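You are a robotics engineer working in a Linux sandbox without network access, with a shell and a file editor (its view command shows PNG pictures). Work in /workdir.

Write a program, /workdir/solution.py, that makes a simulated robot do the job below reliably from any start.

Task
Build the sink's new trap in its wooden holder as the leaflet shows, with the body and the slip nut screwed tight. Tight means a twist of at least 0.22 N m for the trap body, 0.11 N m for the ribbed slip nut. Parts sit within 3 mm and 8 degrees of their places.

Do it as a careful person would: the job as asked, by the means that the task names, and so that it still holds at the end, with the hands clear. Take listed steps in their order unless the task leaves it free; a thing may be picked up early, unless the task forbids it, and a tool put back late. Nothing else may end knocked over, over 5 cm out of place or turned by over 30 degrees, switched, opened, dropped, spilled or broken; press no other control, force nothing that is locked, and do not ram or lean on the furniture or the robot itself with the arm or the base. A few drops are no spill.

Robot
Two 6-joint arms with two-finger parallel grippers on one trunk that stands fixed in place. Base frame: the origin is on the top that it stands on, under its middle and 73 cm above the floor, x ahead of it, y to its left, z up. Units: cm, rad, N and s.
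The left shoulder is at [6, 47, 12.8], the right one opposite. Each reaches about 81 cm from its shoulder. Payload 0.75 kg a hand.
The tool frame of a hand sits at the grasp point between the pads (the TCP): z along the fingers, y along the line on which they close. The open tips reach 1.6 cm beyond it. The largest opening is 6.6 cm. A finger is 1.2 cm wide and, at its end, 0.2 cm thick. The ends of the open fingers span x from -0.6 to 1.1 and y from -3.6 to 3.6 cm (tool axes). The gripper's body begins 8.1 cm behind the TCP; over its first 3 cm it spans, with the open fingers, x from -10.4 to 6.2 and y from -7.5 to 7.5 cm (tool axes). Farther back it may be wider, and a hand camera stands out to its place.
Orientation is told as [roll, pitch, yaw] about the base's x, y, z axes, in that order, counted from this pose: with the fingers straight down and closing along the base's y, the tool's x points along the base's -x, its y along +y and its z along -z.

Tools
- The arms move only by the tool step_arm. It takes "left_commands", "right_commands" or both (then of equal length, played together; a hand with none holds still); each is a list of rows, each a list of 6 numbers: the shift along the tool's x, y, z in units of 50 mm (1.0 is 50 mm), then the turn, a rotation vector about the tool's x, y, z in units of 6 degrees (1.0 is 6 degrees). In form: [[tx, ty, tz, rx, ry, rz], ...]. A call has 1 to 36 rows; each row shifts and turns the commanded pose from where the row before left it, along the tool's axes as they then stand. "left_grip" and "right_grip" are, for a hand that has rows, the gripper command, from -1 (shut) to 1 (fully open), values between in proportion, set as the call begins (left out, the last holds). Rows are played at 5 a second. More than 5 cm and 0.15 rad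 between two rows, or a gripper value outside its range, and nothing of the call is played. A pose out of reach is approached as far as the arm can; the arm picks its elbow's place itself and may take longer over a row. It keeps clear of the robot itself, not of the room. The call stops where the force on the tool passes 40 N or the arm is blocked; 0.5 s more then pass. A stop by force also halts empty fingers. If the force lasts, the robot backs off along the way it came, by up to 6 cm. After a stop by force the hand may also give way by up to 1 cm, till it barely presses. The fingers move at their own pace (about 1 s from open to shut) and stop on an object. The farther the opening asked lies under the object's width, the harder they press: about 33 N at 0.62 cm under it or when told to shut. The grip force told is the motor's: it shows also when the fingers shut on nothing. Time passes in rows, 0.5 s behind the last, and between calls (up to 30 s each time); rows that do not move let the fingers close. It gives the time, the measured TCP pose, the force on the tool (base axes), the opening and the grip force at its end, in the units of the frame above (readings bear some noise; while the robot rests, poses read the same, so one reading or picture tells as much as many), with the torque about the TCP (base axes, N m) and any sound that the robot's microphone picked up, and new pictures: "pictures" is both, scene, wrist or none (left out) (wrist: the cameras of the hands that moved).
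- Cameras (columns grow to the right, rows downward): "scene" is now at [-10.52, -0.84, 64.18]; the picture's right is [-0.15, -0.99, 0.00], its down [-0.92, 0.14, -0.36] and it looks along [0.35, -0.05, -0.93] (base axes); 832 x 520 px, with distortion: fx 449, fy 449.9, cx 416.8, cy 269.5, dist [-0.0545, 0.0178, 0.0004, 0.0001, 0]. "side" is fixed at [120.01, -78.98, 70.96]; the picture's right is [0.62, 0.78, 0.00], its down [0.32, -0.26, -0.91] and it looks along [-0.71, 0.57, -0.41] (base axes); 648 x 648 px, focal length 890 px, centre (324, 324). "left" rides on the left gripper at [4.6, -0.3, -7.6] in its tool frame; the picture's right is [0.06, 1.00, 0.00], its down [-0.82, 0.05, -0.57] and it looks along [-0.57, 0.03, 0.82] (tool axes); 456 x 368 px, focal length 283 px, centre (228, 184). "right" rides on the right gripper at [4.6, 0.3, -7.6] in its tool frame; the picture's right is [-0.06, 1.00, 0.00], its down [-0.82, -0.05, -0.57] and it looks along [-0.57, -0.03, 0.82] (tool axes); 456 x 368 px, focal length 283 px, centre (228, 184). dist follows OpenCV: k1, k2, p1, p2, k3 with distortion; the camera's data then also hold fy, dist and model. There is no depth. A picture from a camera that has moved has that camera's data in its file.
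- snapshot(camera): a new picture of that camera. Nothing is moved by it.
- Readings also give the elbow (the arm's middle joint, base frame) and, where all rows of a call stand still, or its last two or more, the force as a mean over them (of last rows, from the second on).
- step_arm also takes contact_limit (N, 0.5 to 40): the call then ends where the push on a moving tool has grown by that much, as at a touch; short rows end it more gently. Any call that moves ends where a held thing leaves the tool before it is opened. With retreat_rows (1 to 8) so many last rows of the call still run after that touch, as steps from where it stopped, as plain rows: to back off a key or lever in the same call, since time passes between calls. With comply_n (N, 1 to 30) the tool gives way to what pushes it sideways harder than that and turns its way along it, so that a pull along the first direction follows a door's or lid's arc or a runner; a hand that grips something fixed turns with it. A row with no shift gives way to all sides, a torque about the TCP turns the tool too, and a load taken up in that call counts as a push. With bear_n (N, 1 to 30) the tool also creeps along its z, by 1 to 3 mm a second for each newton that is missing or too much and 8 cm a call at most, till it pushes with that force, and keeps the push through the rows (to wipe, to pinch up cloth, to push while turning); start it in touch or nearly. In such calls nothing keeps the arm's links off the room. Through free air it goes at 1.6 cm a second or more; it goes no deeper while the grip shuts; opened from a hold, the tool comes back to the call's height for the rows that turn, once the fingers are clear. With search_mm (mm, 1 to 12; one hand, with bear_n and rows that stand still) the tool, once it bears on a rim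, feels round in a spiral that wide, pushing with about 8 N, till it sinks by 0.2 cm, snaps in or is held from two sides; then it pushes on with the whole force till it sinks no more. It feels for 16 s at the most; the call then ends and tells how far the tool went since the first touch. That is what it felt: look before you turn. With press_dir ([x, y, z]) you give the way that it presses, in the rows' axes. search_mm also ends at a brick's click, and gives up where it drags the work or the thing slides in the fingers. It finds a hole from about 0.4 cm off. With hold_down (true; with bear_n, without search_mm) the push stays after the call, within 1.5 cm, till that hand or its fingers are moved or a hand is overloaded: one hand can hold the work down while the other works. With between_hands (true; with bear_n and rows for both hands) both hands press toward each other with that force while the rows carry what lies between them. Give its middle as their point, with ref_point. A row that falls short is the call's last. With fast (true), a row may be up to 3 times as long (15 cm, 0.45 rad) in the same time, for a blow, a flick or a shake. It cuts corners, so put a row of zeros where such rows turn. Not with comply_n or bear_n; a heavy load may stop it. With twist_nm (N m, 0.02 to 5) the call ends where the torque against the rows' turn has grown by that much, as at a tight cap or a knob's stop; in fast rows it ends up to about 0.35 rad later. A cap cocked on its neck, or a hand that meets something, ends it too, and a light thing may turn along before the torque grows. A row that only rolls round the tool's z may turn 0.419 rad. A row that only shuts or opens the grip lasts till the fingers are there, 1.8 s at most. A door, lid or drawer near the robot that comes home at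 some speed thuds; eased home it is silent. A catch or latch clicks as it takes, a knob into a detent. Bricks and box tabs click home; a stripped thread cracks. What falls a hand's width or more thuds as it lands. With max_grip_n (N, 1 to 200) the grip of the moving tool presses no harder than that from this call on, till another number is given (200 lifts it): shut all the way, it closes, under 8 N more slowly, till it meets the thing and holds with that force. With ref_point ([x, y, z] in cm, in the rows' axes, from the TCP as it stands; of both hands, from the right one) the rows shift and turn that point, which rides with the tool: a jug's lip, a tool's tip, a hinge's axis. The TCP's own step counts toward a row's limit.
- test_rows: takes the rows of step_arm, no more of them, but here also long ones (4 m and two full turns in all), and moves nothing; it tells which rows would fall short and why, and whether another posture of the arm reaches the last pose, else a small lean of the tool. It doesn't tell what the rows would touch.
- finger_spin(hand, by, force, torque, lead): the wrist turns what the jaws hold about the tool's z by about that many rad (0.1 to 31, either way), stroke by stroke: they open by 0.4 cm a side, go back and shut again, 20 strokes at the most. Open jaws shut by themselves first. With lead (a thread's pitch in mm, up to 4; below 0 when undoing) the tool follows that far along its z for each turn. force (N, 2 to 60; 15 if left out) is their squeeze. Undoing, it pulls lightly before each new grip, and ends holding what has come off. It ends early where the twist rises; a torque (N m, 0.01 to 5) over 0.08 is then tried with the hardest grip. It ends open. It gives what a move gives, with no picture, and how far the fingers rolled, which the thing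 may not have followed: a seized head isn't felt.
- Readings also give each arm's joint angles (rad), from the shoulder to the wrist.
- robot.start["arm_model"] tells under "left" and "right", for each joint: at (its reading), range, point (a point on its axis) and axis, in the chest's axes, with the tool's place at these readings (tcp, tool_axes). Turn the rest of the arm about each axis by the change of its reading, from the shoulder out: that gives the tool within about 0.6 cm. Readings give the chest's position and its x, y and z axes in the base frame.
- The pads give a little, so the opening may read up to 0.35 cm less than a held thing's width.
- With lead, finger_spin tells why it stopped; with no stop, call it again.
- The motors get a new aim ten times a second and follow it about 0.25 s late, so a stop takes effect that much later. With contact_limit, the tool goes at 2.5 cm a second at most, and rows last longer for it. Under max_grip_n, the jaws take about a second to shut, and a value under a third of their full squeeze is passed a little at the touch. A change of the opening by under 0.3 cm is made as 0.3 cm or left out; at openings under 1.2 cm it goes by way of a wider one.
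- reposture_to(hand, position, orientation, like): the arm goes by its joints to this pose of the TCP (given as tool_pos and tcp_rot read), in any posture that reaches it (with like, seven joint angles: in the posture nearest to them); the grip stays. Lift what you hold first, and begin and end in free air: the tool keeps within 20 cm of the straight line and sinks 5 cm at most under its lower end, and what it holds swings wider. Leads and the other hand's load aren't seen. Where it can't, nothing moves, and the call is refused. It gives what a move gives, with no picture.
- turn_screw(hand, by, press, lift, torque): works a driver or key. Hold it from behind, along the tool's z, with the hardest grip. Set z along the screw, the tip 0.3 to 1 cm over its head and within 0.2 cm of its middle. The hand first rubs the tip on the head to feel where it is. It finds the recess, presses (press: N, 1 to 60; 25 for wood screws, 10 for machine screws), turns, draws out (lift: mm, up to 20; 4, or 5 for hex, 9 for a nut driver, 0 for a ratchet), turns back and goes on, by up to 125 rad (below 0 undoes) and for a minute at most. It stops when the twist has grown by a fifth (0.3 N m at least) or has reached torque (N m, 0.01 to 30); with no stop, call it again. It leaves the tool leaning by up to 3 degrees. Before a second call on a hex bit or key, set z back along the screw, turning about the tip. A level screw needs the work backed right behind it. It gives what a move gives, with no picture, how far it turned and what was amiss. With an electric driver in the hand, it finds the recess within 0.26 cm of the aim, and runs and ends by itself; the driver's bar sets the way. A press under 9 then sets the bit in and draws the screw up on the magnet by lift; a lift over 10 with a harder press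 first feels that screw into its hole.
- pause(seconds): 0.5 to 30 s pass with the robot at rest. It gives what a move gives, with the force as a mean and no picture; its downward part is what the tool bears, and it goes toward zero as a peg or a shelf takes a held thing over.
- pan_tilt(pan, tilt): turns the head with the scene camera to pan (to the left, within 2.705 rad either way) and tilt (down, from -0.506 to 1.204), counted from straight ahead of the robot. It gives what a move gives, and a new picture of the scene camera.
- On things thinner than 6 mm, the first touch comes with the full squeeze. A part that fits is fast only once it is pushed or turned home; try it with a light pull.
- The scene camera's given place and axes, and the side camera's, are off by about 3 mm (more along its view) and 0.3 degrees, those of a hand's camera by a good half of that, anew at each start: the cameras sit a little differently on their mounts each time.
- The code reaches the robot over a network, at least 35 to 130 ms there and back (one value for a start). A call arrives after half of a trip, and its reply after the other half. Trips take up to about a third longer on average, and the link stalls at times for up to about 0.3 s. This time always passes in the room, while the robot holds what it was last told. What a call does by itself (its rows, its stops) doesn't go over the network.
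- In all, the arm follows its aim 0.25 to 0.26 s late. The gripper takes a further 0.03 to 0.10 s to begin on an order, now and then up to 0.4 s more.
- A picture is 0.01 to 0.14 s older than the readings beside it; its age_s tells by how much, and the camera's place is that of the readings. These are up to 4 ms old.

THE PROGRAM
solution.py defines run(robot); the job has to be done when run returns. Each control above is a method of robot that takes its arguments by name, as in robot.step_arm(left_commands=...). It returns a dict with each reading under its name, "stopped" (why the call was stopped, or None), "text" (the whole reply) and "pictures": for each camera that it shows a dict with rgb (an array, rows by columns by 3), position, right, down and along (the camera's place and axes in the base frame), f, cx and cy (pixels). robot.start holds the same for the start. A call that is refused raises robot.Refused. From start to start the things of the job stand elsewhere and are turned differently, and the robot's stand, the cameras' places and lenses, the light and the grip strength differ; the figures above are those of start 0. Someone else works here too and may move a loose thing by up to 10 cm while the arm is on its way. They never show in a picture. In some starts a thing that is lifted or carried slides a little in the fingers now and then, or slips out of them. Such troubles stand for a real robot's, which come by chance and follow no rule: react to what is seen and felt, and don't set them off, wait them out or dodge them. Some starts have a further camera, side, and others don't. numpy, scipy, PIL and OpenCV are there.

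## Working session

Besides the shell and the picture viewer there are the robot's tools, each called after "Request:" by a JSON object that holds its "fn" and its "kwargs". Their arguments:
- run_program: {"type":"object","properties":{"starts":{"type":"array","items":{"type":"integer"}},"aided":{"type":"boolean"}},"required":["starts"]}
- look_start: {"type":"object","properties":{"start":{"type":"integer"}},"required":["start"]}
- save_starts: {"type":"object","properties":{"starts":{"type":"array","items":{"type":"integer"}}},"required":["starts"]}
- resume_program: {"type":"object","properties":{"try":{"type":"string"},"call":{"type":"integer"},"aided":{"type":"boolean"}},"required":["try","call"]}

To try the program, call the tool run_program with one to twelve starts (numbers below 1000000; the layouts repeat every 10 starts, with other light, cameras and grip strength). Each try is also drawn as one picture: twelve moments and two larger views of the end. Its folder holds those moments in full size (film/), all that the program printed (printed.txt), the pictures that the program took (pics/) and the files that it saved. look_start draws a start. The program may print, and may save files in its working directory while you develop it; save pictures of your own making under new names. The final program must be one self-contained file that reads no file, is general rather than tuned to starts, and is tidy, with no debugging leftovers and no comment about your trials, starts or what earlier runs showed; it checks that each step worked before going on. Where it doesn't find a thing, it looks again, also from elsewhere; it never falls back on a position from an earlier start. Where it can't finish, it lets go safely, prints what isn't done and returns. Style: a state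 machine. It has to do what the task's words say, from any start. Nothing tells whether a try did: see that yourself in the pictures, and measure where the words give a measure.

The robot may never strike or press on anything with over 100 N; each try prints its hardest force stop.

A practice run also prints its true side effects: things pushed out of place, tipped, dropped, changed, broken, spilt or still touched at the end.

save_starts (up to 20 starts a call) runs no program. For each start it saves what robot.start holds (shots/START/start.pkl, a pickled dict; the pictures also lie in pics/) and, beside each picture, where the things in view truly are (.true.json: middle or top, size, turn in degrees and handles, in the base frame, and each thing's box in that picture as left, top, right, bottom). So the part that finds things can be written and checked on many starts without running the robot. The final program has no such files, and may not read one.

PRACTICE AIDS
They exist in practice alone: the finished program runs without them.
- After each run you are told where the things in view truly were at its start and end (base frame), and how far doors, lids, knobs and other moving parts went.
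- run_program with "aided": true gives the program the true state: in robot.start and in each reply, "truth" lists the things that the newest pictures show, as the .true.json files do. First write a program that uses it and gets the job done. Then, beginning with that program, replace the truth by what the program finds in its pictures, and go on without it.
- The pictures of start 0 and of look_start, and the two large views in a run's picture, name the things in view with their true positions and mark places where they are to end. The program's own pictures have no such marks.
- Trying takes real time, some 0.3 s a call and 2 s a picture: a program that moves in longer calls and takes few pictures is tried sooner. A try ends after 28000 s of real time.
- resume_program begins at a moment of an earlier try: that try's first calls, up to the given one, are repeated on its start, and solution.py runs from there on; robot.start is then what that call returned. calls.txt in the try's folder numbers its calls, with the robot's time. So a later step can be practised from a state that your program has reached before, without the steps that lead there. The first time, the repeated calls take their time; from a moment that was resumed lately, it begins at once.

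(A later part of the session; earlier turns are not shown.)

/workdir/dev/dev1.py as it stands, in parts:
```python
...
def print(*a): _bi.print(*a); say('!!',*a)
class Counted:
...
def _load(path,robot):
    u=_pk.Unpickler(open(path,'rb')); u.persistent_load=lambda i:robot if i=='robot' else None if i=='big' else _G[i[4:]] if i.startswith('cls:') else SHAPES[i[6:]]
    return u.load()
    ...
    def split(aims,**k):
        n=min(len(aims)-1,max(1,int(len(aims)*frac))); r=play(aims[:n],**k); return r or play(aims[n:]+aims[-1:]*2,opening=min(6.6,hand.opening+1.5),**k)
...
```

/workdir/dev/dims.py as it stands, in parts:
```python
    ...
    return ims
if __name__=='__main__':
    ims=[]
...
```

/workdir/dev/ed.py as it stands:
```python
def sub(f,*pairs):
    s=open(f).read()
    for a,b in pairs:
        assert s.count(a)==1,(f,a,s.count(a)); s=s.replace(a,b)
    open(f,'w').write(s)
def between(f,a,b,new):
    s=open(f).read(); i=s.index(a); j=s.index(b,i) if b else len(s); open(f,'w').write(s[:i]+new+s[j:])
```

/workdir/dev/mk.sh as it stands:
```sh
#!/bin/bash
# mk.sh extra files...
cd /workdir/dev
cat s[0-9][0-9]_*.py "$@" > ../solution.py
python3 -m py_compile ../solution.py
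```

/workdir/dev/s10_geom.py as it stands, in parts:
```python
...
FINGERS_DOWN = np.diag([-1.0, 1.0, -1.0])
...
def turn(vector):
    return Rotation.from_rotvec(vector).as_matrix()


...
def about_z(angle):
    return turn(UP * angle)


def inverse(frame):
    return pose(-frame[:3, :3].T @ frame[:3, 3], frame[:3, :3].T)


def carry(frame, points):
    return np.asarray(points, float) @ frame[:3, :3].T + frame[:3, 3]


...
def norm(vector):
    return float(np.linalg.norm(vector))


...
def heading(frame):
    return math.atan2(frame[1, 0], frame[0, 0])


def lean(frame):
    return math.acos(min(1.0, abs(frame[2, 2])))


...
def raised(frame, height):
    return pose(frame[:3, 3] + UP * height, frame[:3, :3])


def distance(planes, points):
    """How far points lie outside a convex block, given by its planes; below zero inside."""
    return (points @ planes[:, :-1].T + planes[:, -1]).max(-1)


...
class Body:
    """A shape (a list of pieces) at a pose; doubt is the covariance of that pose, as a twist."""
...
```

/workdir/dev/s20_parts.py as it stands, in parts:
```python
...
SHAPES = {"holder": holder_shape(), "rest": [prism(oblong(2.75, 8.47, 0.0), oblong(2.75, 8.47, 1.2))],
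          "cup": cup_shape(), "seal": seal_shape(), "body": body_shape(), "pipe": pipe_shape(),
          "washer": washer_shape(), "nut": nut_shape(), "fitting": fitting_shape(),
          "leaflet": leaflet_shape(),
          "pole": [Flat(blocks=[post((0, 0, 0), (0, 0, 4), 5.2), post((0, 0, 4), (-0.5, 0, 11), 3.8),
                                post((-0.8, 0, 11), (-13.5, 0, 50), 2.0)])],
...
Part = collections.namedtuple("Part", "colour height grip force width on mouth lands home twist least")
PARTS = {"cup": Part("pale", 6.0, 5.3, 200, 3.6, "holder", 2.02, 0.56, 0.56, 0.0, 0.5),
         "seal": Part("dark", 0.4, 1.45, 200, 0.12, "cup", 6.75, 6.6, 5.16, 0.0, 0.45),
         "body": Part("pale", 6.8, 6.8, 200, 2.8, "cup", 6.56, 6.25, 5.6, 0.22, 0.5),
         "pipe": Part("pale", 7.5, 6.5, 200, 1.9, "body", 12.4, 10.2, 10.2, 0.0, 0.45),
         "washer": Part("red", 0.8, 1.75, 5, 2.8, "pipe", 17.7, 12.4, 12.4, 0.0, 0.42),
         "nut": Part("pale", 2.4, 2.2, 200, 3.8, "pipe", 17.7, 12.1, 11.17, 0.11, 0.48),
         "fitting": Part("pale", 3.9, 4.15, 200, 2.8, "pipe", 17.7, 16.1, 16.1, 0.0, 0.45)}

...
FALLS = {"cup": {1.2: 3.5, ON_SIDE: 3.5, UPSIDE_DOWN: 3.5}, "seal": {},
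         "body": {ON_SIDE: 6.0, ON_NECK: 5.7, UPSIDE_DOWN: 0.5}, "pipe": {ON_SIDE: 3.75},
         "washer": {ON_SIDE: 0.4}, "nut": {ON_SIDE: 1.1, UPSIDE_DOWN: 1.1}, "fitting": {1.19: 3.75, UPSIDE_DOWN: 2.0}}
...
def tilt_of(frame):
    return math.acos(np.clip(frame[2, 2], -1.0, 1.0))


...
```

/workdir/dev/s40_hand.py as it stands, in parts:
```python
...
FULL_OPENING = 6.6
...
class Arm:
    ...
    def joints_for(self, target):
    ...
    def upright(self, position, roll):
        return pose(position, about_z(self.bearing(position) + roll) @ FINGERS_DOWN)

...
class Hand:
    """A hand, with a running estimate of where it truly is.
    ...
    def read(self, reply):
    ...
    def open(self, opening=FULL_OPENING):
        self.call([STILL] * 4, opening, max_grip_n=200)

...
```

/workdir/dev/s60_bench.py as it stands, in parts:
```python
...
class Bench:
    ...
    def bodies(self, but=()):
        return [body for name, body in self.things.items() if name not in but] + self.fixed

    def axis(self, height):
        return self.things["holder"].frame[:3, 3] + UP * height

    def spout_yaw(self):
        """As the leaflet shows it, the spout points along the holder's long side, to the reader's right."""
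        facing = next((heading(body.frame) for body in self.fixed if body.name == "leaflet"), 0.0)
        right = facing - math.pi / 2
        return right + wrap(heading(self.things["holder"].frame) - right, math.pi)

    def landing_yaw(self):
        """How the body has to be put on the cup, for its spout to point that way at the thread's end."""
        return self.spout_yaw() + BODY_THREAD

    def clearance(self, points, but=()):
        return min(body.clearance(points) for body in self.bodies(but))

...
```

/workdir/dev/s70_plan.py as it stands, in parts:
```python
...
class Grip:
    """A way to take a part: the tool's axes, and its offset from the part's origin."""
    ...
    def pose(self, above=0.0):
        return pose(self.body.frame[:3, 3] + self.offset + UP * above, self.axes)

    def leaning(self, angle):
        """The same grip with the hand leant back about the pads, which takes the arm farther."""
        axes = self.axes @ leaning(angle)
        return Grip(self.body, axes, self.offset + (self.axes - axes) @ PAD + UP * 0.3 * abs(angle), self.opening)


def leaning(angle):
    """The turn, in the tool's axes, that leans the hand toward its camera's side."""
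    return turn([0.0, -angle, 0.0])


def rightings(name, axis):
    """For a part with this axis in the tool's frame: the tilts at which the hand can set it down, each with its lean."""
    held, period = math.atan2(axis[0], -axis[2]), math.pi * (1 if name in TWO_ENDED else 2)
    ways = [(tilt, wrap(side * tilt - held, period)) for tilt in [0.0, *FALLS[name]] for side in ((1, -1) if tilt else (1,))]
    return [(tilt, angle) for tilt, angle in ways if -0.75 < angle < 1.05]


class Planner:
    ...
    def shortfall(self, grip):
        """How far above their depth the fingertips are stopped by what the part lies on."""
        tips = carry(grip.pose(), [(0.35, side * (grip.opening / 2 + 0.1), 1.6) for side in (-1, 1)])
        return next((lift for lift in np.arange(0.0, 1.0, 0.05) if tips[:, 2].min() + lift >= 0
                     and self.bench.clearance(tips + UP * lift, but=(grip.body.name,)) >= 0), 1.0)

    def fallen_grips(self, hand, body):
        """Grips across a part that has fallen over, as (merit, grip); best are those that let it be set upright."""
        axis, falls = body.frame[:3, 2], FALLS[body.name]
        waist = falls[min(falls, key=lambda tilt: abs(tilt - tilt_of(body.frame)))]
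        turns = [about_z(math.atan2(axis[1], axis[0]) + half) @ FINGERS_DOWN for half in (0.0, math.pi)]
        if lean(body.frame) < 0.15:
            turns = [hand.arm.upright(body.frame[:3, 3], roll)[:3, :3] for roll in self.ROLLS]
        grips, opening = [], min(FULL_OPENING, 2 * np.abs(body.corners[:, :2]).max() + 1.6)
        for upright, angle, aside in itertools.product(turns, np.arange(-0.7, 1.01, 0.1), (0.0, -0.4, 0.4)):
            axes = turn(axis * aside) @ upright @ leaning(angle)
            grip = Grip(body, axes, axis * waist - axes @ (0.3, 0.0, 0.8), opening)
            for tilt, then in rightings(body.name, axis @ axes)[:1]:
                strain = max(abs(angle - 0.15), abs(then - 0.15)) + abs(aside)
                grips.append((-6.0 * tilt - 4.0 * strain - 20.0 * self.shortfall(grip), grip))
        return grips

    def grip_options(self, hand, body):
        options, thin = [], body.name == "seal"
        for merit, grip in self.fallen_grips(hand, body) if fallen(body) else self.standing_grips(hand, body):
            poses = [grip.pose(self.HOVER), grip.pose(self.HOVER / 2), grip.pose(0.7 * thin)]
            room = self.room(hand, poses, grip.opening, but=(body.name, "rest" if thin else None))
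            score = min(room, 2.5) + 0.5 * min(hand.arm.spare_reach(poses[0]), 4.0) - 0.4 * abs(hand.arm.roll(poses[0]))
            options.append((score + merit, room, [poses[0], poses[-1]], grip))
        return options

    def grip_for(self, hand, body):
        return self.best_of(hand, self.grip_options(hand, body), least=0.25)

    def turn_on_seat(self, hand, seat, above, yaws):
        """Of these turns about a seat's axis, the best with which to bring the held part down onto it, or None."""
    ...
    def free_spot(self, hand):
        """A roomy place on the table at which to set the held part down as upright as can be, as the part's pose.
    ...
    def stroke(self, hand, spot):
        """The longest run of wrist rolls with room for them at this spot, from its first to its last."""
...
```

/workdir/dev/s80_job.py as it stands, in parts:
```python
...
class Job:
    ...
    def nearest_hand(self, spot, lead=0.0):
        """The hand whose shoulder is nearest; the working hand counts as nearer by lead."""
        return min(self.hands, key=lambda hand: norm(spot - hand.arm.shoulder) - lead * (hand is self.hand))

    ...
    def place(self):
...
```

```bash
cd /workdir/dev; sed -i 's/ON_NECK: 5.7/ON_NECK: 6.1/' s20_parts.py; ls ../shots | head -30 | tr '\n' ' '; ls ../shots/0 ../shots/0/pics; head -c 700 ../shots/0/pics/*scene.true.json; echo; for f in r1.py r2.py r3.py r4.py r5.py r6.py r7.py hy1.py l1.py rp.py u1.py; do echo "--- $f: $(head -c 260 $f | tr '\n' ' ')"; done
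```

```text
0 1 10 100 11 12 13 14 15 16 17 18 19 2 20 21 22 23 24 25 26 27 28 29 3 30 31 32 33 34 ../shots/0:
pics
start.pkl

../shots/0/pics:
000_left.json
000_left.png
000_left.true.json
000_right.json
000_right.png
000_right.true.json
000_scene.json
000_scene.png
000_scene.true.json
000_side.json
000_side.png
000_side.true.json
{"time_s": 0.0, "things": [{"name": "trap cup", "centre": [21.3, -7.7, 3.0], "size": [5.8, 5.8, 6.0], "yaw": -168.0, "tilt": 0, "foot_top_z": [0.0, 6.0], "box": [411, 190, 449, 235]}, {"name": "black seal", "centre": [-4.6, -18.8, 1.4], "size": [5.7, 5.7, 0.4], "yaw": 80.0, "tilt": 0, "foot_top_z": [1.2, 1.6], "box": [516, 352, 559, 396]}, {"name": "inlet pipe", "centre": [6.2, -20.0, 3.8], "size": [3.1, 3.1, 7.5], "yaw": -115.0, "tilt": 0, "foot_top_z": [0.0, 7.5], "box": [515, 275, 550, 312]}, {"name": "red washer", "centre": [19.6, 4.9, 0.4], "size": [4.0, 4.0, 0.8], "yaw": -85.0, "tilt": 0, "foot_top_z": [0.0, 0.8], "box": [337, 229, 364, 255]}, {"name": "steel waste fitting", "centre": 
--- r1.py: exec(open('/workdir/dev/lib.py').read()) st,T=load(1); a=Arm(st,'right'); print(a.length,a.wrist_to_tool,a.shoulder,a.points,a.axes) for z in (2,7,13,18,22,25,28): print(z,[r for r in np.arange(40,65,0.5) if a.spare_reach(a.upright(np.array([6,-47+r,z]),0))>1]
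--- r2.py: exec(open('/workdir/dev/lib.py').read()) H={0:(9,-10),1:(17,3),2:(11,10),3:(16,5),4:(11,0),5:(15,5),6:(9,10),7:(14,-5),8:(15,-6),9:(15,-5)} for n in range(10):     T={}     for m in (n,n+10,n+20):         for f in glob.glob('/workdir/shots/%d/pics/*.true.json'
--- r3.py: exec(open('/workdir/dev/lib.py').read()) class R: pass for n in range(20):     st,T=load(n); r=R(); r.start=st; job=Job(r); b=job.bench     b.find_fixtures(View(st['pictures']['scene']))     def edge(p,d):         t=0         while distance(b.table,np.array(p)
--- r4.py: exec(open('/workdir/dev/lib.py').read()) import time class R:     def test_rows(s,**k): return {} for n in map(int,sys.argv[1:]):     st,T=load(n); r=R(); r.start=st; job=Job(r); b=job.bench; P=job.planner     b.find_fixtures(View(st['pictures']['scene']))    
--- r5.py: exec(open('/workdir/dev/lib.py').read()) class R:     def test_rows(s,**k): return {} st,T=load(100); r=R(); r.start=st; job=Job(r); b=job.bench; P=job.planner b.find_fixtures(View(st['pictures']['scene'])) print([(x.name,x.frame[:3,3],heading(x.frame)) for x 
--- r6.py: exec(open('/workdir/dev/lib.py').read()) class R: pass def loadpic(p):     d=json.load(open(p.replace('.png','.json'))); d['rgb']=cv2.imread(p)[:,:,::-1]; return d st,T=load(0) items=[(n,load(n)[0]['pictures']['scene']) for n in list(range(50))+[100]] for p in
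--- r7.py: exec(open('/workdir/dev/lib.py').read()) src=open('/workdir/dev/dev1.py').read(); _G=globals(); import re exec(src[src.index('def _load'):src.index('_look=')]) for d in sorted(glob.glob('/workdir/runs/0[2-9]*')):     if not os.path.exists(d+'/log.txt'): contin
--- hy1.py: import sys,json,glob,numpy as np,cv2 sys.path.insert(0,'/workdir'); from solution import * from PIL import Image H={0:(9,-10),1:(16,5),2:(11,10),3:(16,5),4:(11,0),5:(16,5),6:(9,10),7:(14,-5),8:(16,-5),9:(14,-5)} tiles=[] for k in range(10):     d='/workdir/run
--- l1.py: from lib import * import glob H={0:(9,-10),1:(17,3),2:(11,10),3:(16,5),4:(11,0),5:(15,5),6:(9,10),7:(14,-5),8:(15,-6),9:(15,-5)} for s in range(10):     T={}     for k in range(s,50,10):         for f in glob.glob(f'/workdir/shots/{k}/pics/*.true.json'):      
--- rp.py: exec(open('/workdir/dev/dm.py').read()) def picture_of(d,call):     calls=[l.split() for l in open(d+'/calls.txt')]     k=sum(c[3] in('snapshot','pan_tilt') for c in calls[:call])     return [p for p in sorted(glob.glob(d+'/pics/*.png')) if '000_' not in p][k-
--- u1.py: exec(open('/workdir/dev/rp.py').read()) d='/workdir/runs/044_start108' L=open(d+'/calls.txt').read().split('\n') c=[int(l.split()[0]) for l in L if l and 'snapshot' in l and 452<int(l.split()[0])<470]; print(c) job,_=_load(d+'/ck452.pkl',None); h=job.hands[1] 
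```

```bash
cd /workdir/dev; cat lib.py; cat > lay1.py <<'EOF'
exec(open('/workdir/dev/lib.py').read())
src=open('/workdir/dev/dev1.py').read(); _G=globals()
exec(src[src.index('def _load'):src.index('_look=')])
import itertools
for k in range(10):
    job,_=_load('/workdir/runs/084_start16%d/ck4.pkl'%k,None); b=job.bench
    h=b.things['holder']; lf=[x for x in b.fixed if x.name=='leaflet']
    print(k,'holder',h.frame[:2,3].round(0),round(math.degrees(heading(h.frame))),'leaf',[(x.frame[:2,3].round(0),round(math.degrees(heading(x.frame)))) for x in lf],' '.join('%s(%.0f,%.0f)'%(n[:4],*t.frame[:2,3]) for n,t in b.things.items() if n not in('holder','rest')))
    P={n:t for n,t in b.things.items() if n not in ('holder','seal')}
    d=sorted((round(norm((a.frame-c.frame)[:2,3]),1),a.name,c.name) for a,c in itertools.combinations(P.values(),2))[:3]
    g=sorted((round(float(x.clearance(carry(t.frame,t.corners))),1),t.name,x.name) for t in P.values() for x in b.fixed+[h])[:3]
    print('     ',d,g, 'edge',round(max(distance(b.table,t.frame[:2,3]) for t in P.values()),1))
EOF
python3 lay1.py
```

```text
import os,glob,pickle,json
for _f in sorted(glob.glob('/workdir/dev/s[0-9][0-9]_*.py')): exec(compile(open(_f).read(),_f,'exec'))
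os.chdir('/workdir/v'); exec(open('/workdir/dev/dev0.py').read())
def load(n):
    st=pickle.load(open('/workdir/shots/%d/start.pkl'%n,'rb')); T={t['name']:t for t in json.load(open('/workdir/shots/%d/pics/000_scene.true.json'%n))['things']}
    return st,{NAMES.get(k,k):t for k,t in T.items()}
import sys; sys.path.insert(0,'/workdir/dev')
from mont import mont
def tool_frame(r,h): return pose(r[h+'_tool_pos'],Rotation.from_euler('xyz',r[h+'_tcp_rot']).as_matrix()@FINGERS_DOWN)
0 holder [ 9. -9.] 90 leaf [(array([-12.,  -8.]), 177)] wash(20,6) cup(21,-7) body(21,-23) fitt(16,14) seal(-5,-18) nut(22,24) pipe(6,-20)
      [(9.5, 'washer', 'fitting'), (10.7, 'fitting', 'nut'), (10.9, 'rest', 'pipe')] [(1.1, 'pipe', 'holder'), (2.8, 'cup', 'holder'), (3.1, 'rest', 'leaflet')] edge -11.8
1 holder [16.  5.] 90 leaf [(array([28., 14.]), 0)] cup(4,11) wash(10,-10) body(26,43) nut(19,-15) fitt(7,-18) seal(16,27) pipe(15,14)
      [(8.5, 'washer', 'fitting'), (10.1, 'washer', 'nut'), (10.7, 'cup', 'pipe')] [(0.1, 'pipe', 'holder'), (2.7, 'cup', 'holder'), (3.8, 'cup', 'pole')] edge -13.3
2 holder [11. 10.] 90 leaf [(array([32., 12.]), 3)] wash(3,22) cup(22,21) body(3,31) pipe(23,-8) nut(5,-23) seal(20,33) fitt(16,-29)
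      [(8.7, 'washer', 'body'), (12.2, 'rest', 'cup'), (12.6, 'nut', 'fitting')] [(2.4, 'cup', 'holder'), (2.5, 'washer', 'holder'), (3.0, 'body', 'arm foot')] edge -16.8
3 holder [16.  5.] 90 leaf [(array([40.,  9.]), 0)] wash(4,-24) nut(19,-29) body(29,11) fitt(7,8) cup(10,32) pipe(28,-4) seal(14,21)
      [(11.4, 'rest', 'cup'), (15.1, 'body', 'pipe'), (15.3, 'rest', 'fitting')] [(1.2, 'fitting', 'holder'), (1.9, 'cup', 'arm foot'), (2.6, 'fitting', 'pole')] edge -12.5
4 holder [11.  0.] 90 leaf [(array([30., -3.]), 0)] cup(8,11) body(-3,14) wash(22,-21) nut(2,-31) fitt(13,-16) seal(10,25) pipe(-0,-10)
      [(10.5, 'washer', 'fitting'), (11.6, 'cup', 'body'), (14.4, 'fitting', 'pipe')] [(0.8, 'cup', 'holder'), (3.1, 'nut', 'arm foot'), (3.6, 'pipe', 'pole')] edge -11.1
5 holder [16.  5.] 90 leaf [(array([30., 14.]), 0)] wash(4,9) cup(10,22) body(-2,21) nut(20,-19) fitt(5,-18) seal(20,23) pipe(25,11)
      [(10.6, 'rest', 'cup'), (11.7, 'cup', 'body'), (12.5, 'rest', 'pipe')] [(2.0, 'pipe', 'holder'), (2.5, 'washer', 'pole'), (2.6, 'pipe', 'leaflet')] edge -7.0
6 holder [ 9. 10.] 90 leaf [(array([-10.,  10.]), 177)] wash(12,22) body(20,-20) seal(5,-11) cup(23,-8) pipe(14,33) fitt(23,22) nut(23,5)
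      [(10.9, 'washer', 'fitting'), (11.4, 'washer', 'pipe'), (12.3, 'body', 'cup')] [(2.7, 'rest', 'pole'), (2.8, 'washer', 'holder'), (3.8, 'pipe', 'arm foot')] edge -10.3
7 holder [14. -5.] 90 leaf [(array([-9.,  6.]), -174)] wash(27,-1) body(2,-13) cup(25,-28) seal(15,-29) nut(5,27) fitt(24,19) pipe(16,-19)
      [(9.9, 'rest', 'cup'), (9.9, 'rest', 'pipe'), (11.8, 'cup', 'pipe')] [(3.1, 'body', 'holder'), (3.9, 'body', 'leaflet'), (4.0, 'body', 'arm foot')] edge -11.0
8 holder [16. -5.] 90 leaf [(array([40.,  2.]), 3)] nut(26,-40) cup(4,-22) body(7,24) wash(20,-23) pipe(26,-16) seal(32,8) fitt(30,-25)
      [(9.0, 'washer', 'pipe'), (9.9, 'pipe', 'fitting'), (10.4, 'washer', 'fitting')] [(2.6, 'pipe', 'holder'), (2.6, 'rest', 'leaflet'), (4.0, 'body', 'arm foot')] edge -12.0
9 holder [14. -5.] 90 leaf [(array([ -7., -10.]), -177)] wash(9,23) cup(25,-25) seal(5,-26) fitt(31,-7) body(31,-47) nut(29,11) pipe(20,21)
      [(10.9, 'washer', 'pipe'), (13.0, 'nut', 'pipe'), (18.6, 'cup', 'fitting')] [(4.0, 'body', 'arm foot'), (4.0, 'body', 'arm foot'), (4.0, 'body', 'holder')] edge -8.2
```

```bash
cd /workdir/dev; nproc; cat > lay2.py <<'EOF'
exec(open('/workdir/dev/lib.py').read())
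src=open('/workdir/dev/dev1.py').read(); _G=globals()
exec(src[src.index('def _load'):src.index('_look=')])
import itertools,random,time
Hand.can_go=lambda s,*t:True
def put(h,tool):
    h.error[:]=0; h.reading=h.aim=tool; h.joints=h.arm.joints_for(tool)
def park(job,h):
    side=np.sign(h.arm.shoulder[1])
    spots=[h.arm.upright(np.array([x,side*y,26.0]),0.0) for x,y in ((24,36),(20,30),(14,26))]
    put(h,max(spots,key=lambda spot:min(3.0,job.planner.room(h,[spot]))))
SP=[]
for k in range(10):
    job,_=_load('/workdir/runs/084_start16%d/ck4.pkl'%k,None); SP+=[t.frame[:2,3].copy() for n,t in job.bench.things.items() if n not in('holder','rest')]
def layout(seed):
    rng=random.Random(seed); k=seed%10
    job,_=_load('/workdir/runs/084_start16%d/ck4.pkl'%k,None); b=job.bench
    b.fixed=[Body(x.name,SHAPES[x.name],x.frame) for x in b.fixed]
    b.things={'holder':b.things['holder']}
    for n in ['rest']+[p for p in PARTS if p!='seal']:
        while True:
            p=rng.choice(SP)*(1,rng.choice((-1,1)))+[rng.gauss(0,3),rng.gauss(0,3)]
            yaw=rng.uniform(0,6.28) if n!='rest' else rng.uniform(0,6.28)
            t=Body(n,SHAPES[n],pose(np.r_[p,0],about_z(yaw))); c=carry(t.frame,t.corners)
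            need={'holder':0.1,'pole':2.3,'arm foot':1.8,'leaflet':2.3}
            if distance(b.table,p)>-7 or p[0]>33 or p[0]<-6 or abs(p[1])>48: continue
            lf=[x for x in b.fixed if x.name=='leaflet'][0]; l=carry(inverse(lf.frame),np.r_[p,0])
            if l[0]>0 and abs(l[1])<24: continue
            if all(x.clearance(c)>need.get(x.name,2.5) and (x.name in need or norm(p-x.frame[:2,3])>8.5) for x in b.bodies()) and norm(p-b.axis(0)[:2])>8: break
        b.things[n]=t
        if n=='rest': b.things['seal']=Body('seal',SHAPES['seal'],raised(t.frame,1.2))
    return job
def play(job):
    b,P=job.bench,job.planner; out=[]
    for h in job.hands: h.opening=6.6; park(job,h)
    for name,part in PARTS.items():
        for tries in range(4):
            body=b.things[name]; scores={}
            for h in job.hands:
                o=[x for x in P.grip_options(h,body) if x[1]>0.25]
                if o: scores[h]=max(x[0] for x in o)
            grip=None
            for h in sorted(scores,key=scores.get,reverse=True):
                for o in job.hands: park(job,o)
                grip=P.grip_for(h,body)
                if grip: break
            if not grip: out.append('NOGRIP %s %s'%(name,body.frame[:2,3].round(1))); del b.things[name]; break
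            room=P.room(h,[grip.pose(6.5),grip.pose(3.2),grip.pose(0.7*(name=='seal'))],grip.opening,but=(name,'rest' if name=='seal' else None))
            if room<0.8: out.append('tight %s %.1f'%(name,room))
            put(h,grip.pose()); h.held=b.things.pop(name); h.held.frame=inverse(h.pose)@h.held.frame; h.opening=part.width+1
            put(h,grip.pose(6.5)); mouth=part.mouth-part.lands; seat=pose(b.axis(part.lands),b.things['holder'].frame[:3,:3])
            wanted=[b.landing_yaw()-heading(seat)] if name=='body' else np.arange(0,6,math.pi/(3 if name=='cup' else 6))
            t=P.turn_on_seat(h,seat,mouth+3,wanted)
            if t is None:
                s=P.free_spot(h)
                if s is None: out.append('NOSPOT '+name); h.held=None; break
                out.append('relay '+name); h.held.frame=s; b.things[name]=h.held; h.held=None; h.opening=6.6; continue
            if lean(h.pose)>0.3: out.append('lean %s %.2f'%(name,lean(h.pose)))
            h.held=None; h.opening=6.6; break
        else: out.append('LOOP '+name); del b.things[name]
        b.things[name]=Body(name,SHAPES[name],pose(b.axis(part.home),about_z(b.spout_yaw()))); b.stack.append(name)
        if part.twist:
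            spot=b.axis(part.lands+part.grip); h=job.nearest_hand(spot); f,l=P.stroke(h,spot)
            if f-l<1.5: out.append('STROKE %s %.1f'%(name,f-l))
    return out
if __name__=='__main__':
    from multiprocessing import Pool
    def one(seed):
        return seed,play(layout(seed))
    a,c=map(int,sys.argv[1:3]); C=collections.Counter()
    with Pool(int(os.cpu_count())) as pool:
        for seed,o in pool.imap(one,range(a,c)):
            for x in o: C[' '.join(x.split()[:2])]+=1
            if any(x[0].isupper() for x in o): print(seed,o,flush=True)
    print(sorted(C.items()))
EOF
time OMP_NUM_THREADS=1 OPENBLAS_NUM_THREADS=1 timeout 550 python3 lay2.py 0 100
```

```text
2
0 ['NOSPOT cup', 'NOSPOT seal', 'NOSPOT body', 'NOSPOT pipe', 'NOSPOT washer', 'NOSPOT nut', 'NOSPOT fitting']
1 ['NOSPOT cup', 'NOSPOT seal', 'NOSPOT body', 'NOSPOT pipe', 'NOSPOT washer', 'NOSPOT nut', 'NOSPOT fitting']
2 ['NOSPOT cup', 'NOSPOT seal', 'NOSPOT body', 'NOSPOT pipe', 'NOSPOT washer', 'NOSPOT nut', 'NOSPOT fitting']
3 ['NOSPOT cup', 'NOSPOT seal', 'NOSPOT body', 'NOSPOT pipe', 'NOSPOT washer', 'NOSPOT nut', 'NOSPOT fitting']
4 ['NOSPOT cup', 'NOSPOT seal', 'NOSPOT body', 'NOSPOT pipe', 'NOSPOT washer', 'NOSPOT nut', 'NOSPOT fitting']
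5 ['NOSPOT cup', 'NOSPOT seal', 'NOSPOT body', 'NOSPOT pipe', 'NOSPOT washer', 'NOSPOT nut', 'NOSPOT fitting']
6 ['NOSPOT cup', 'NOSPOT seal', 'NOSPOT body', 'lean pipe 0.34', 'NOSPOT washer', 'NOSPOT nut', 'NOSPOT fitting']
7 ['NOSPOT cup', 'NOSPOT seal', 'NOSPOT body', 'NOSPOT pipe', 'NOSPOT washer', 'NOSPOT nut', 'NOSPOT fitting']
8 ['NOSPOT cup', 'NOSPOT seal', 'NOSPOT body', 'NOSPOT pipe', 'NOSPOT washer', 'NOSPOT nut', 'NOSPOT fitting']
9 ['NOSPOT cup', 'NOSPOT seal', 'NOSPOT body', 'NOSPOT pipe', 'NOSPOT washer', 'NOSPOT nut', 'NOSPOT fitting']
10 ['NOSPOT cup', 'NOSPOT seal', 'NOSPOT body', 'NOSPOT pipe', 'NOSPOT washer', 'NOSPOT nut', 'NOSPOT fitting']
11 ['NOSPOT cup', 'NOSPOT seal', 'NOSPOT body', 'NOSPOT pipe', 'NOSPOT washer', 'NOSPOT nut', 'NOSPOT fitting']
12 ['NOSPOT cup', 'NOSPOT seal', 'NOSPOT body', 'NOSPOT pipe', 'NOSPOT washer', 'NOSPOT nut', 'NOSPOT fitting']
13 ['NOSPOT cup', 'NOSPOT seal', 'NOSPOT body', 'NOSPOT pipe', 'NOSPOT washer', 'NOSPOT nut', 'NOSPOT fitting']
14 ['NOSPOT cup', 'NOSPOT seal', 'NOSPOT body', 'NOSPOT pipe', 'NOSPOT washer', 'NOSPOT nut', 'NOSPOT fitting']
15 ['NOSPOT cup', 'NOSPOT seal', 'NOSPOT body', 'NOSPOT pipe', 'NOSPOT washer', 'NOSPOT nut', 'NOSPOT fitting']
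16 ['NOSPOT cup', 'NOSPOT seal', 'NOSPOT body', 'NOSPOT pipe', 'NOSPOT washer', 'NOSPOT nut', 'NOSPOT fitting']
17 ['NOSPOT cup', 'NOSPOT seal', 'NOSPOT body', 'NOSPOT pipe', 'NOSPOT washer', 'NOSPOT nut', 'NOSPOT fitting']
18 ['NOSPOT cup', 'NOSPOT seal', 'NOSPOT body', 'NOSPOT pipe', 'NOSPOT washer', 'NOSPOT nut', 'NOSPOT fitting']
19 ['NOSPOT cup', 'NOSPOT seal', 'NOSPOT body', 'NOSPOT pipe', 'NOSPOT washer', 'NOSPOT nut', 'NOSPOT fitting']
20 ['NOSPOT cup', 'NOSPOT seal', 'NOSPOT body', 'NOSPOT pipe', 'NOSPOT washer', 'NOSPOT nut', 'NOSPOT fitting']
21 ['NOSPOT cup', 'NOSPOT seal', 'NOSPOT body', 'NOSPOT pipe', 'NOSPOT washer', 'NOSPOT nut', 'NOSPOT fitting']
22 ['NOSPOT cup', 'NOSPOT seal', 'NOSPOT body', 'NOSPOT pipe', 'NOSPOT washer', 'NOSPOT nut', 'NOSPOT fitting']
23 ['NOSPOT cup', 'NOSPOT seal', 'NOSPOT body', 'NOSPOT pipe', 'NOSPOT washer', 'NOSPOT nut', 'NOSPOT fitting']
24 ['NOSPOT cup', 'NOSPOT seal', 'NOSPOT body', 'NOSPOT pipe', 'NOSPOT washer', 'NOSPOT nut', 'NOSPOT fitting']
25 ['NOSPOT cup', 'NOSPOT seal', 'NOSPOT body', 'NOSPOT pipe', 'NOSPOT washer', 'NOSPOT nut', 'NOSPOT fitting']
26 ['NOSPOT cup', 'NOSPOT seal', 'NOSPOT body', 'NOSPOT pipe', 'tight washer 0.6', 'NOSPOT washer', 'NOSPOT nut', 'NOSPOT fitting']
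27 ['NOSPOT cup', 'NOSPOT seal', 'NOSPOT body', 'NOSPOT pipe', 'NOSPOT washer', 'NOSPOT nut', 'NOSPOT fitting']
28 ['NOSPOT cup', 'NOSPOT seal', 'NOSPOT body', 'NOSPOT pipe', 'NOSPOT washer', 'NOSPOT nut', 'NOSPOT fitting']
29 ['NOSPOT cup', 'NOSPOT seal', 'NOSPOT body', 'NOSPOT pipe', 'NOSPOT washer', 'NOSPOT nut', 'NOSPOT fitting']
30 ['NOSPOT cup', 'NOSPOT seal', 'NOSPOT body', 'NOSPOT pipe', 'NOSPOT washer', 'NOSPOT nut', 'NOSPOT fitting']
31 ['NOSPOT cup', 'NOSPOT seal', 'NOSPOT body', 'NOSPOT pipe', 'NOSPOT washer', 'NOSPOT nut', 'NOSPOT fitting']
32 ['NOSPOT cup', 'NOSPOT seal', 'NOSPOT body', 'NOSPOT pipe', 'NOSPOT washer', 'NOSPOT nut', 'NOSPOT fitting']
33 ['NOSPOT cup', 'NOSPOT seal', 'NOSPOT body', 'NOSPOT pipe', 'NOSPOT washer', 'NOSPOT nut', 'NOSPOT fitting']
34 ['NOSPOT cup', 'NOSPOT seal', 'NOSPOT body', 'NOSPOT pipe', 'NOSPOT washer', 'NOSPOT nut', 'NOSPOT fitting']
35 ['NOSPOT cup', 'NOSPOT seal', 'NOSPOT body', 'NOSPOT pipe', 'NOSPOT washer', 'NOSPOT nut', 'NOSPOT fitting']
36 ['NOSPOT cup', 'NOSPOT seal', 'NOSPOT body', 'NOSPOT pipe', 'NOSPOT washer', 'NOSPOT nut', 'NOSPOT fitting']
37 ['NOSPOT cup', 'NOSPOT seal', 'NOSPOT body', 'NOSPOT pipe', 'NOSPOT washer', 'NOSPOT nut', 'NOSPOT fitting']
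38 ['NOSPOT cup', 'NOSPOT seal', 'NOSPOT body', 'NOSPOT pipe', 'NOSPOT washer', 'NOSPOT nut', 'NOSPOT fitting']
39 ['NOSPOT cup', 'NOSPOT seal', 'NOSPOT body', 'NOSPOT pipe', 'NOSPOT washer', 'NOSPOT nut', 'NOSPOT fitting']
40 ['NOSPOT cup', 'NOSPOT seal', 'NOSPOT body', 'NOSPOT pipe', 'NOSPOT washer', 'NOSPOT nut', 'NOSPOT fitting']
41 ['NOSPOT cup', 'NOSPOT seal', 'NOSPOT body', 'NOSPOT pipe', 'NOSPOT washer', 'NOSPOT nut', 'NOSPOT fitting']
42 ['NOSPOT cup', 'NOSPOT seal', 'NOSPOT body', 'NOSPOT pipe', 'NOSPOT washer', 'NOSPOT nut', 'NOSPOT fitting']
43 ['NOSPOT cup', 'NOSPOT seal', 'NOSPOT body', 'NOSPOT pipe', 'NOSPOT washer', 'NOSPOT nut', 'NOSPOT fitting']
44 ['NOSPOT cup', 'NOSPOT seal', 'NOSPOT body', 'NOSPOT pipe', 'NOSPOT washer', 'NOSPOT nut', 'NOSPOT fitting']
45 ['NOSPOT cup', 'NOSPOT seal', 'NOSPOT body', 'NOSPOT pipe', 'NOSPOT washer', 'NOSPOT nut', 'NOSPOT fitting']
46 ['NOSPOT cup', 'NOSPOT seal', 'NOSPOT body', 'NOSPOT pipe', 'NOSPOT washer', 'NOSPOT nut', 'NOSPOT fitting']
47 ['NOSPOT cup', 'NOSPOT seal', 'NOSPOT body', 'NOSPOT pipe', 'NOSPOT washer', 'NOSPOT nut', 'NOSPOT fitting']
48 ['NOSPOT cup', 'NOSPOT seal', 'NOSPOT body', 'NOSPOT pipe', 'NOSPOT washer', 'NOSPOT nut', 'NOSPOT fitting']
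49 ['NOSPOT cup', 'NOSPOT seal', 'NOSPOT body', 'NOSPOT pipe', 'NOSPOT washer', 'NOSPOT nut', 'NOSPOT fitting']
50 ['NOSPOT cup', 'NOSPOT seal', 'NOSPOT body', 'NOSPOT pipe', 'NOSPOT washer', 'NOSPOT nut', 'NOSPOT fitting']
51 ['NOSPOT cup', 'NOSPOT seal', 'NOSPOT body', 'NOSPOT pipe', 'NOSPOT washer', 'NOSPOT nut', 'NOSPOT fitting']
52 ['NOSPOT cup', 'NOSPOT seal', 'NOSPOT body', 'lean pipe 0.50', 'NOSPOT washer', 'NOSPOT nut', 'NOSPOT fitting']
53 ['NOSPOT cup', 'NOSPOT seal', 'NOSPOT body', 'NOSPOT pipe', 'NOSPOT washer', 'NOSPOT nut', 'NOSPOT fitting']
54 ['NOSPOT cup', 'NOSPOT seal', 'NOSPOT body', 'NOSPOT pipe', 'NOSPOT washer', 'NOSPOT nut', 'NOSPOT fitting']
55 ['NOSPOT cup', 'NOSPOT seal', 'NOSPOT body', 'NOSPOT pipe', 'NOSPOT washer', 'NOSPOT nut', 'NOSPOT fitting']
56 ['NOSPOT cup', 'NOSPOT seal', 'NOSPOT body', 'NOSPOT pipe', 'NOSPOT washer', 'NOSPOT nut', 'NOSPOT fitting']
57 ['NOSPOT cup', 'NOSPOT seal', 'NOSPOT body', 'NOSPOT pipe', 'NOSPOT washer', 'NOSPOT nut', 'NOSPOT fitting']
58 ['NOSPOT cup', 'NOSPOT seal', 'NOSPOT body', 'NOSPOT pipe', 'NOSPOT washer', 'NOSPOT nut', 'NOSPOT fitting']
59 ['NOSPOT cup', 'NOSPOT seal', 'NOSPOT body', 'NOSPOT pipe', 'NOSPOT washer', 'NOSPOT nut', 'NOSPOT fitting']
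60 ['NOSPOT cup', 'NOSPOT seal', 'NOSPOT body', 'NOSPOT pipe', 'NOSPOT washer', 'NOSPOT nut', 'NOSPOT fitting']
61 ['NOSPOT cup', 'NOSPOT seal', 'NOSPOT body', 'NOSPOT pipe', 'NOSPOT washer', 'NOSPOT nut', 'NOSPOT fitting']
62 ['NOSPOT cup', 'NOSPOT seal', 'NOSPOT body', 'NOSPOT pipe', 'NOSPOT washer', 'NOSPOT nut', 'NOSPOT fitting']
63 ['NOSPOT cup', 'NOSPOT seal', 'NOSPOT body', 'NOSPOT pipe', 'NOSPOT washer', 'NOSPOT nut', 'NOSPOT fitting']
64 ['NOSPOT cup', 'NOSPOT seal', 'NOSPOT body', 'NOSPOT pipe', 'NOSPOT washer', 'NOSPOT nut', 'NOSPOT fitting']
65 ['NOSPOT cup', 'NOSPOT seal', 'NOSPOT body', 'NOSPOT pipe', 'NOSPOT washer', 'NOSPOT nut', 'NOSPOT fitting']
66 ['NOSPOT cup', 'NOSPOT seal', 'NOSPOT body', 'NOSPOT pipe', 'NOSPOT washer', 'NOSPOT nut', 'NOSPOT fitting']
67 ['NOSPOT cup', 'NOSPOT seal', 'NOSPOT body', 'NOSPOT pipe', 'NOSPOT washer', 'NOSPOT nut', 'NOSPOT fitting']
68 ['NOSPOT cup', 'NOSPOT seal', 'NOSPOT body', 'NOSPOT pipe', 'NOSPOT washer', 'NOSPOT nut', 'NOSPOT fitting']
69 ['NOSPOT cup', 'NOSPOT seal', 'NOSPOT body', 'NOSPOT pipe', 'NOSPOT washer', 'NOSPOT nut', 'NOSPOT fitting']
70 ['NOSPOT cup', 'NOSPOT seal', 'NOSPOT body', 'NOSPOT pipe', 'NOSPOT washer', 'NOSPOT nut', 'NOSPOT fitting']
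71 ['NOSPOT cup', 'NOSPOT seal', 'NOSPOT body', 'NOSPOT pipe', 'NOSPOT washer', 'NOSPOT nut', 'NOSPOT fitting']
72 ['NOSPOT cup', 'NOSPOT seal', 'tight body 0.6', 'NOSPOT body', 'NOSPOT pipe', 'tight washer 0.8', 'NOSPOT washer', 'NOSPOT nut', 'NOSPOT fitting']
73 ['NOSPOT cup', 'NOSPOT seal', 'NOSPOT body', 'NOSPOT pipe', 'NOSPOT washer', 'NOSPOT nut', 'NOSPOT fitting']
74 ['NOSPOT cup', 'NOSPOT seal', 'NOSPOT body', 'NOSPOT pipe', 'tight washer 0.4', 'NOSPOT washer', 'NOSPOT nut', 'NOSPOT fitting']
75 ['NOSPOT cup', 'NOSPOT seal', 'NOSPOT body', 'NOSPOT pipe', 'NOSPOT washer', 'NOSPOT nut', 'NOSPOT fitting']
76 ['NOSPOT cup', 'NOSPOT seal', 'NOSPOT body', 'NOSPOT pipe', 'NOSPOT washer', 'NOSPOT nut', 'NOSPOT fitting']
77 ['NOSPOT cup', 'NOSPOT seal', 'NOSPOT body', 'NOSPOT pipe', 'NOSPOT washer', 'NOSPOT nut', 'NOSPOT fitting']
78 ['NOSPOT cup', 'NOSPOT seal', 'NOSPOT body', 'NOSPOT pipe', 'NOSPOT washer', 'NOSPOT nut', 'NOSPOT fitting']
79 ['NOSPOT cup', 'NOSPOT seal', 'NOSPOT body', 'NOSPOT pipe', 'NOSPOT washer', 'NOSPOT nut', 'NOSPOT fitting']
80 ['NOSPOT cup', 'NOSPOT seal', 'NOSPOT body', 'NOSPOT pipe', 'NOSPOT washer', 'NOSPOT nut', 'NOSPOT fitting']
81 ['NOSPOT cup', 'NOSPOT seal', 'NOSPOT body', 'NOSPOT pipe', 'NOSPOT washer', 'NOSPOT nut', 'NOSPOT fitting']
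82 ['NOSPOT cup', 'NOSPOT seal', 'NOSPOT body', 'lean pipe 0.50', 'NOSPOT washer', 'NOSPOT nut', 'NOSPOT fitting']
83 ['NOSPOT cup', 'NOSPOT seal', 'NOSPOT body', 'NOSPOT pipe', 'NOSPOT washer', 'NOSPOT nut', 'NOSPOT fitting']
84 ['NOSPOT cup', 'NOSPOT seal', 'NOSPOT body', 'NOSPOT pipe', 'NOSPOT washer', 'NOSPOT nut', 'NOSPOT fitting']
85 ['NOSPOT cup', 'NOSPOT seal', 'NOSPOT body', 'NOSPOT pipe', 'NOSPOT washer', 'NOSPOT nut', 'NOSPOT fitting']
86 ['NOSPOT cup', 'NOSPOT seal', 'NOSPOT body', 'NOSPOT pipe', 'NOSPOT washer', 'NOSPOT nut', 'NOSPOT fitting']
87 ['NOSPOT cup', 'NOSPOT seal', 'NOSPOT body', 'NOSPOT pipe', 'NOSPOT washer', 'NOSPOT nut', 'NOSPOT fitting']
88 ['NOSPOT cup', 'NOSPOT seal', 'NOSPOT body', 'NOSPOT pipe', 'NOSPOT washer', 'NOSPOT nut', 'NOSPOT fitting']
89 ['NOSPOT cup', 'NOSPOT seal', 'NOSPOT body', 'NOSPOT pipe', 'NOSPOT washer', 'NOSPOT nut', 'NOSPOT fitting']
90 ['NOSPOT cup', 'NOSPOT seal', 'NOSPOT body', 'NOSPOT pipe', 'NOSPOT washer', 'NOSPOT nut', 'NOSPOT fitting']
91 ['NOSPOT cup', 'NOSPOT seal', 'NOSPOT body', 'NOSPOT pipe', 'NOSPOT washer', 'NOSPOT nut', 'NOSPOT fitting']
92 ['NOSPOT cup', 'NOSPOT seal', 'NOSPOT body', 'NOSPOT pipe', 'NOSPOT washer', 'NOSPOT nut', 'NOSPOT fitting']
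93 ['NOSPOT cup', 'NOSPOT seal', 'NOSPOT body', 'NOSPOT pipe', 'NOSPOT washer', 'NOSPOT nut', 'NOSPOT fitting']
94 ['NOSPOT cup', 'NOSPOT seal', 'NOSPOT body', 'NOSPOT pipe', 'NOSPOT washer', 'NOSPOT nut', 'NOSPOT fitting']
95 ['NOSPOT cup', 'NOSPOT seal', 'NOSPOT body', 'NOSPOT pipe', 'NOSPOT washer', 'NOSPOT nut', 'NOSPOT fitting']
96 ['NOSPOT cup', 'NOSPOT seal', 'NOSPOT body', 'NOSPOT pipe', 'NOSPOT washer', 'NOSPOT nut', 'NOSPOT fitting']
97 ['NOSPOT cup', 'NOSPOT seal', 'NOSPOT body', 'NOSPOT pipe', 'NOSPOT washer', 'NOSPOT nut', 'NOSPOT fitting']
98 ['NOSPOT cup', 'NOSPOT seal', 'NOSPOT body', 'NOSPOT pipe', 'NOSPOT washer', 'NOSPOT nut', 'NOSPOT fitting']
99 ['NOSPOT cup', 'NOSPOT seal', 'NOSPOT body', 'NOSPOT pipe', 'NOSPOT washer', 'NOSPOT nut', 'NOSPOT fitting']
[('NOSPOT body', 100), ('NOSPOT cup', 100), ('NOSPOT fitting', 100), ('NOSPOT nut', 100), ('NOSPOT pipe', 97), ('NOSPOT seal', 100), ('NOSPOT washer', 100), ('lean pipe', 3), ('tight body', 1), ('tight washer', 3)]
real	5m12.547s
user	10m17.296s
sys	0m0.277s
```

```bash
cd /workdir/dev; python3 - <<'EOF'
s=open('lay2.py').read()
s=s.replace("put(h,grip.pose()); h.held","up=grip.pose(6.5); put(h,grip.pose()); h.held").replace("put(h,grip.pose(6.5)); mouth","put(h,up); mouth")
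open('lay2.py','w').write(s)
EOF
time OMP_NUM_THREADS=1 OPENBLAS_NUM_THREADS=1 timeout 570 python3 lay2.py 0 200 > /tmp/lay.txt; wc -l /tmp/lay.txt; tail -25 /tmp/lay.txt | cut -c1-400
```

```text
1 /tmp/lay.txt
[('lean body', 35), ('lean fitting', 76), ('lean nut', 72), ('lean pipe', 27), ('lean washer', 42), ('tight body', 1), ('tight fitting', 2), ('tight pipe', 1), ('tight seal', 1), ('tight washer', 5)]
real	3m37.973s
user	7m8.278s
sys	0m0.308s
```

```bash
cd /workdir/dev; mkdir -p bak4; cp s[0-9][0-9]_*.py bak4/; python3 - <<'EOF'
exec(open('ed.py').read())
between('s70_plan.py','    def fallen_grips','    def grip_options','''    def fallen_grips(self, hand, body):
        """Grips across a part that has fallen over, as (merit, grip); best are those that let it be set upright.

        A grip by one end only serves to take it out of a tight place.
        """
        axis, falls = body.frame[:3, 2], FALLS[body.name]
        waist = falls[min(falls, key=lambda tilt: abs(tilt - tilt_of(body.frame)))]
        holds = [(waist, angle) for angle in np.arange(-0.7, 1.01, 0.1)]
        if lean(body.frame) < 0.15:
            turns = [hand.arm.upright(body.frame[:3, 3], roll)[:3, :3] for roll in self.ROLLS]
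        else:
            turns = [about_z(math.atan2(axis[1], axis[0]) + half) @ FINGERS_DOWN for half in (0.0, math.pi)]
            holds += itertools.product((0.7, PARTS[body.name].height - 0.7), (-0.2, 0.0, 0.2))
        grips, opening = [], min(FULL_OPENING, 2 * np.abs(body.corners[:, :2]).max() + 1.6)
        for upright, (along, angle), aside in itertools.product(turns, holds, (0.0, -0.4, 0.4)):
            axes = turn(axis * aside) @ upright @ leaning(angle)
            grip = Grip(body, axes, axis * along - axes @ (0.3, 0.0, 0.8), opening)
            for tilt, then in rightings(body.name, axis @ axes)[:1]:
                strain = max(abs(angle - 0.15), abs(then - 0.15)) + abs(aside) + (along != waist)
                grips.append((-6.0 * tilt - 4.0 * strain - 20.0 * self.shortfall(grip), grip))
        return grips

''')
sub('s20_parts.py',('"fitting": Part("pale", 3.9, 4.15, 200, 2.8,','"fitting": Part("pale", 3.9, 4.15, 200, 2.1,'))
EOF
cat ed.py; grep -n "def grip_options" s70_plan.py; echo "085_start177 125" > resume.txt; ./mk.sh dev0.py dev1.py
```

```text
def sub(f,*pairs):
    s=open(f).read()
    for a,b in pairs:
        assert s.count(a)==1,(f,a,s.count(a)); s=s.replace(a,b)
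    open(f,'w').write(s)
def between(f,a,b,new):
    s=open(f).read(); i=s.index(a); j=s.index(b,i) if b else len(s); open(f,'w').write(s[:i]+new+s[j:])
150:    def grip_options(self, hand, body):
```

Request:
{"fn": "resume_program", "kwargs": {"try": "085_start177", "call": 125, "aided": true}}

```text
start 177: the program ran to its end; ended at 541 s after 157 calls; force stops 0; side effects: none; picture: runs/087_start177/film.png
truly, at the start (base frame, cm): trap cup middle [24.8, -27.8, 3.0], turned -67.0 degrees; black seal middle [15.0, -29.1, 1.4], turned 81.0 degrees; inlet pipe middle [16.8, -19.4, 3.8], turned -154.0 degrees; red washer middle [27.6, -0.7, 0.4], turned 39.0 degrees; steel waste fitting middle [24.6, 18.7, 2.0], turned 140.0 degrees; trap body middle [1.1, -12.8, 3.4], turned 167.0 degrees; ribbed slip nut middle [5.7, 27.2, 1.2], turned 89.0 degrees; seal rest middle [15.0, -29.1, 0.6], turned 81.0 degrees
truly, at the end (base frame, cm): trap cup middle [14.0, -5.0, 3.6], turned -33.0 degrees; black seal middle [13.9, -5.0, 5.4], turned 170.0 degrees; inlet pipe middle [16.8, -19.4, 3.8], turned -154.0 degrees; red washer middle [27.6, -0.7, 0.4], turned 39.0 degrees; steel waste fitting middle [24.6, 18.7, 2.0], turned 140.0 degrees; trap body middle [14.0, -3.7, 9.0], turned 90.0 degrees; ribbed slip nut middle [5.7, 27.2, 1.2], turned 89.0 degrees; seal rest middle [15.0, -29.2, 0.6], turned 81.0 degrees; trap leaflet middle [-17.7, 3.1, 13.3], turned 95.0 degrees
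body: twist 0.52 N m
```

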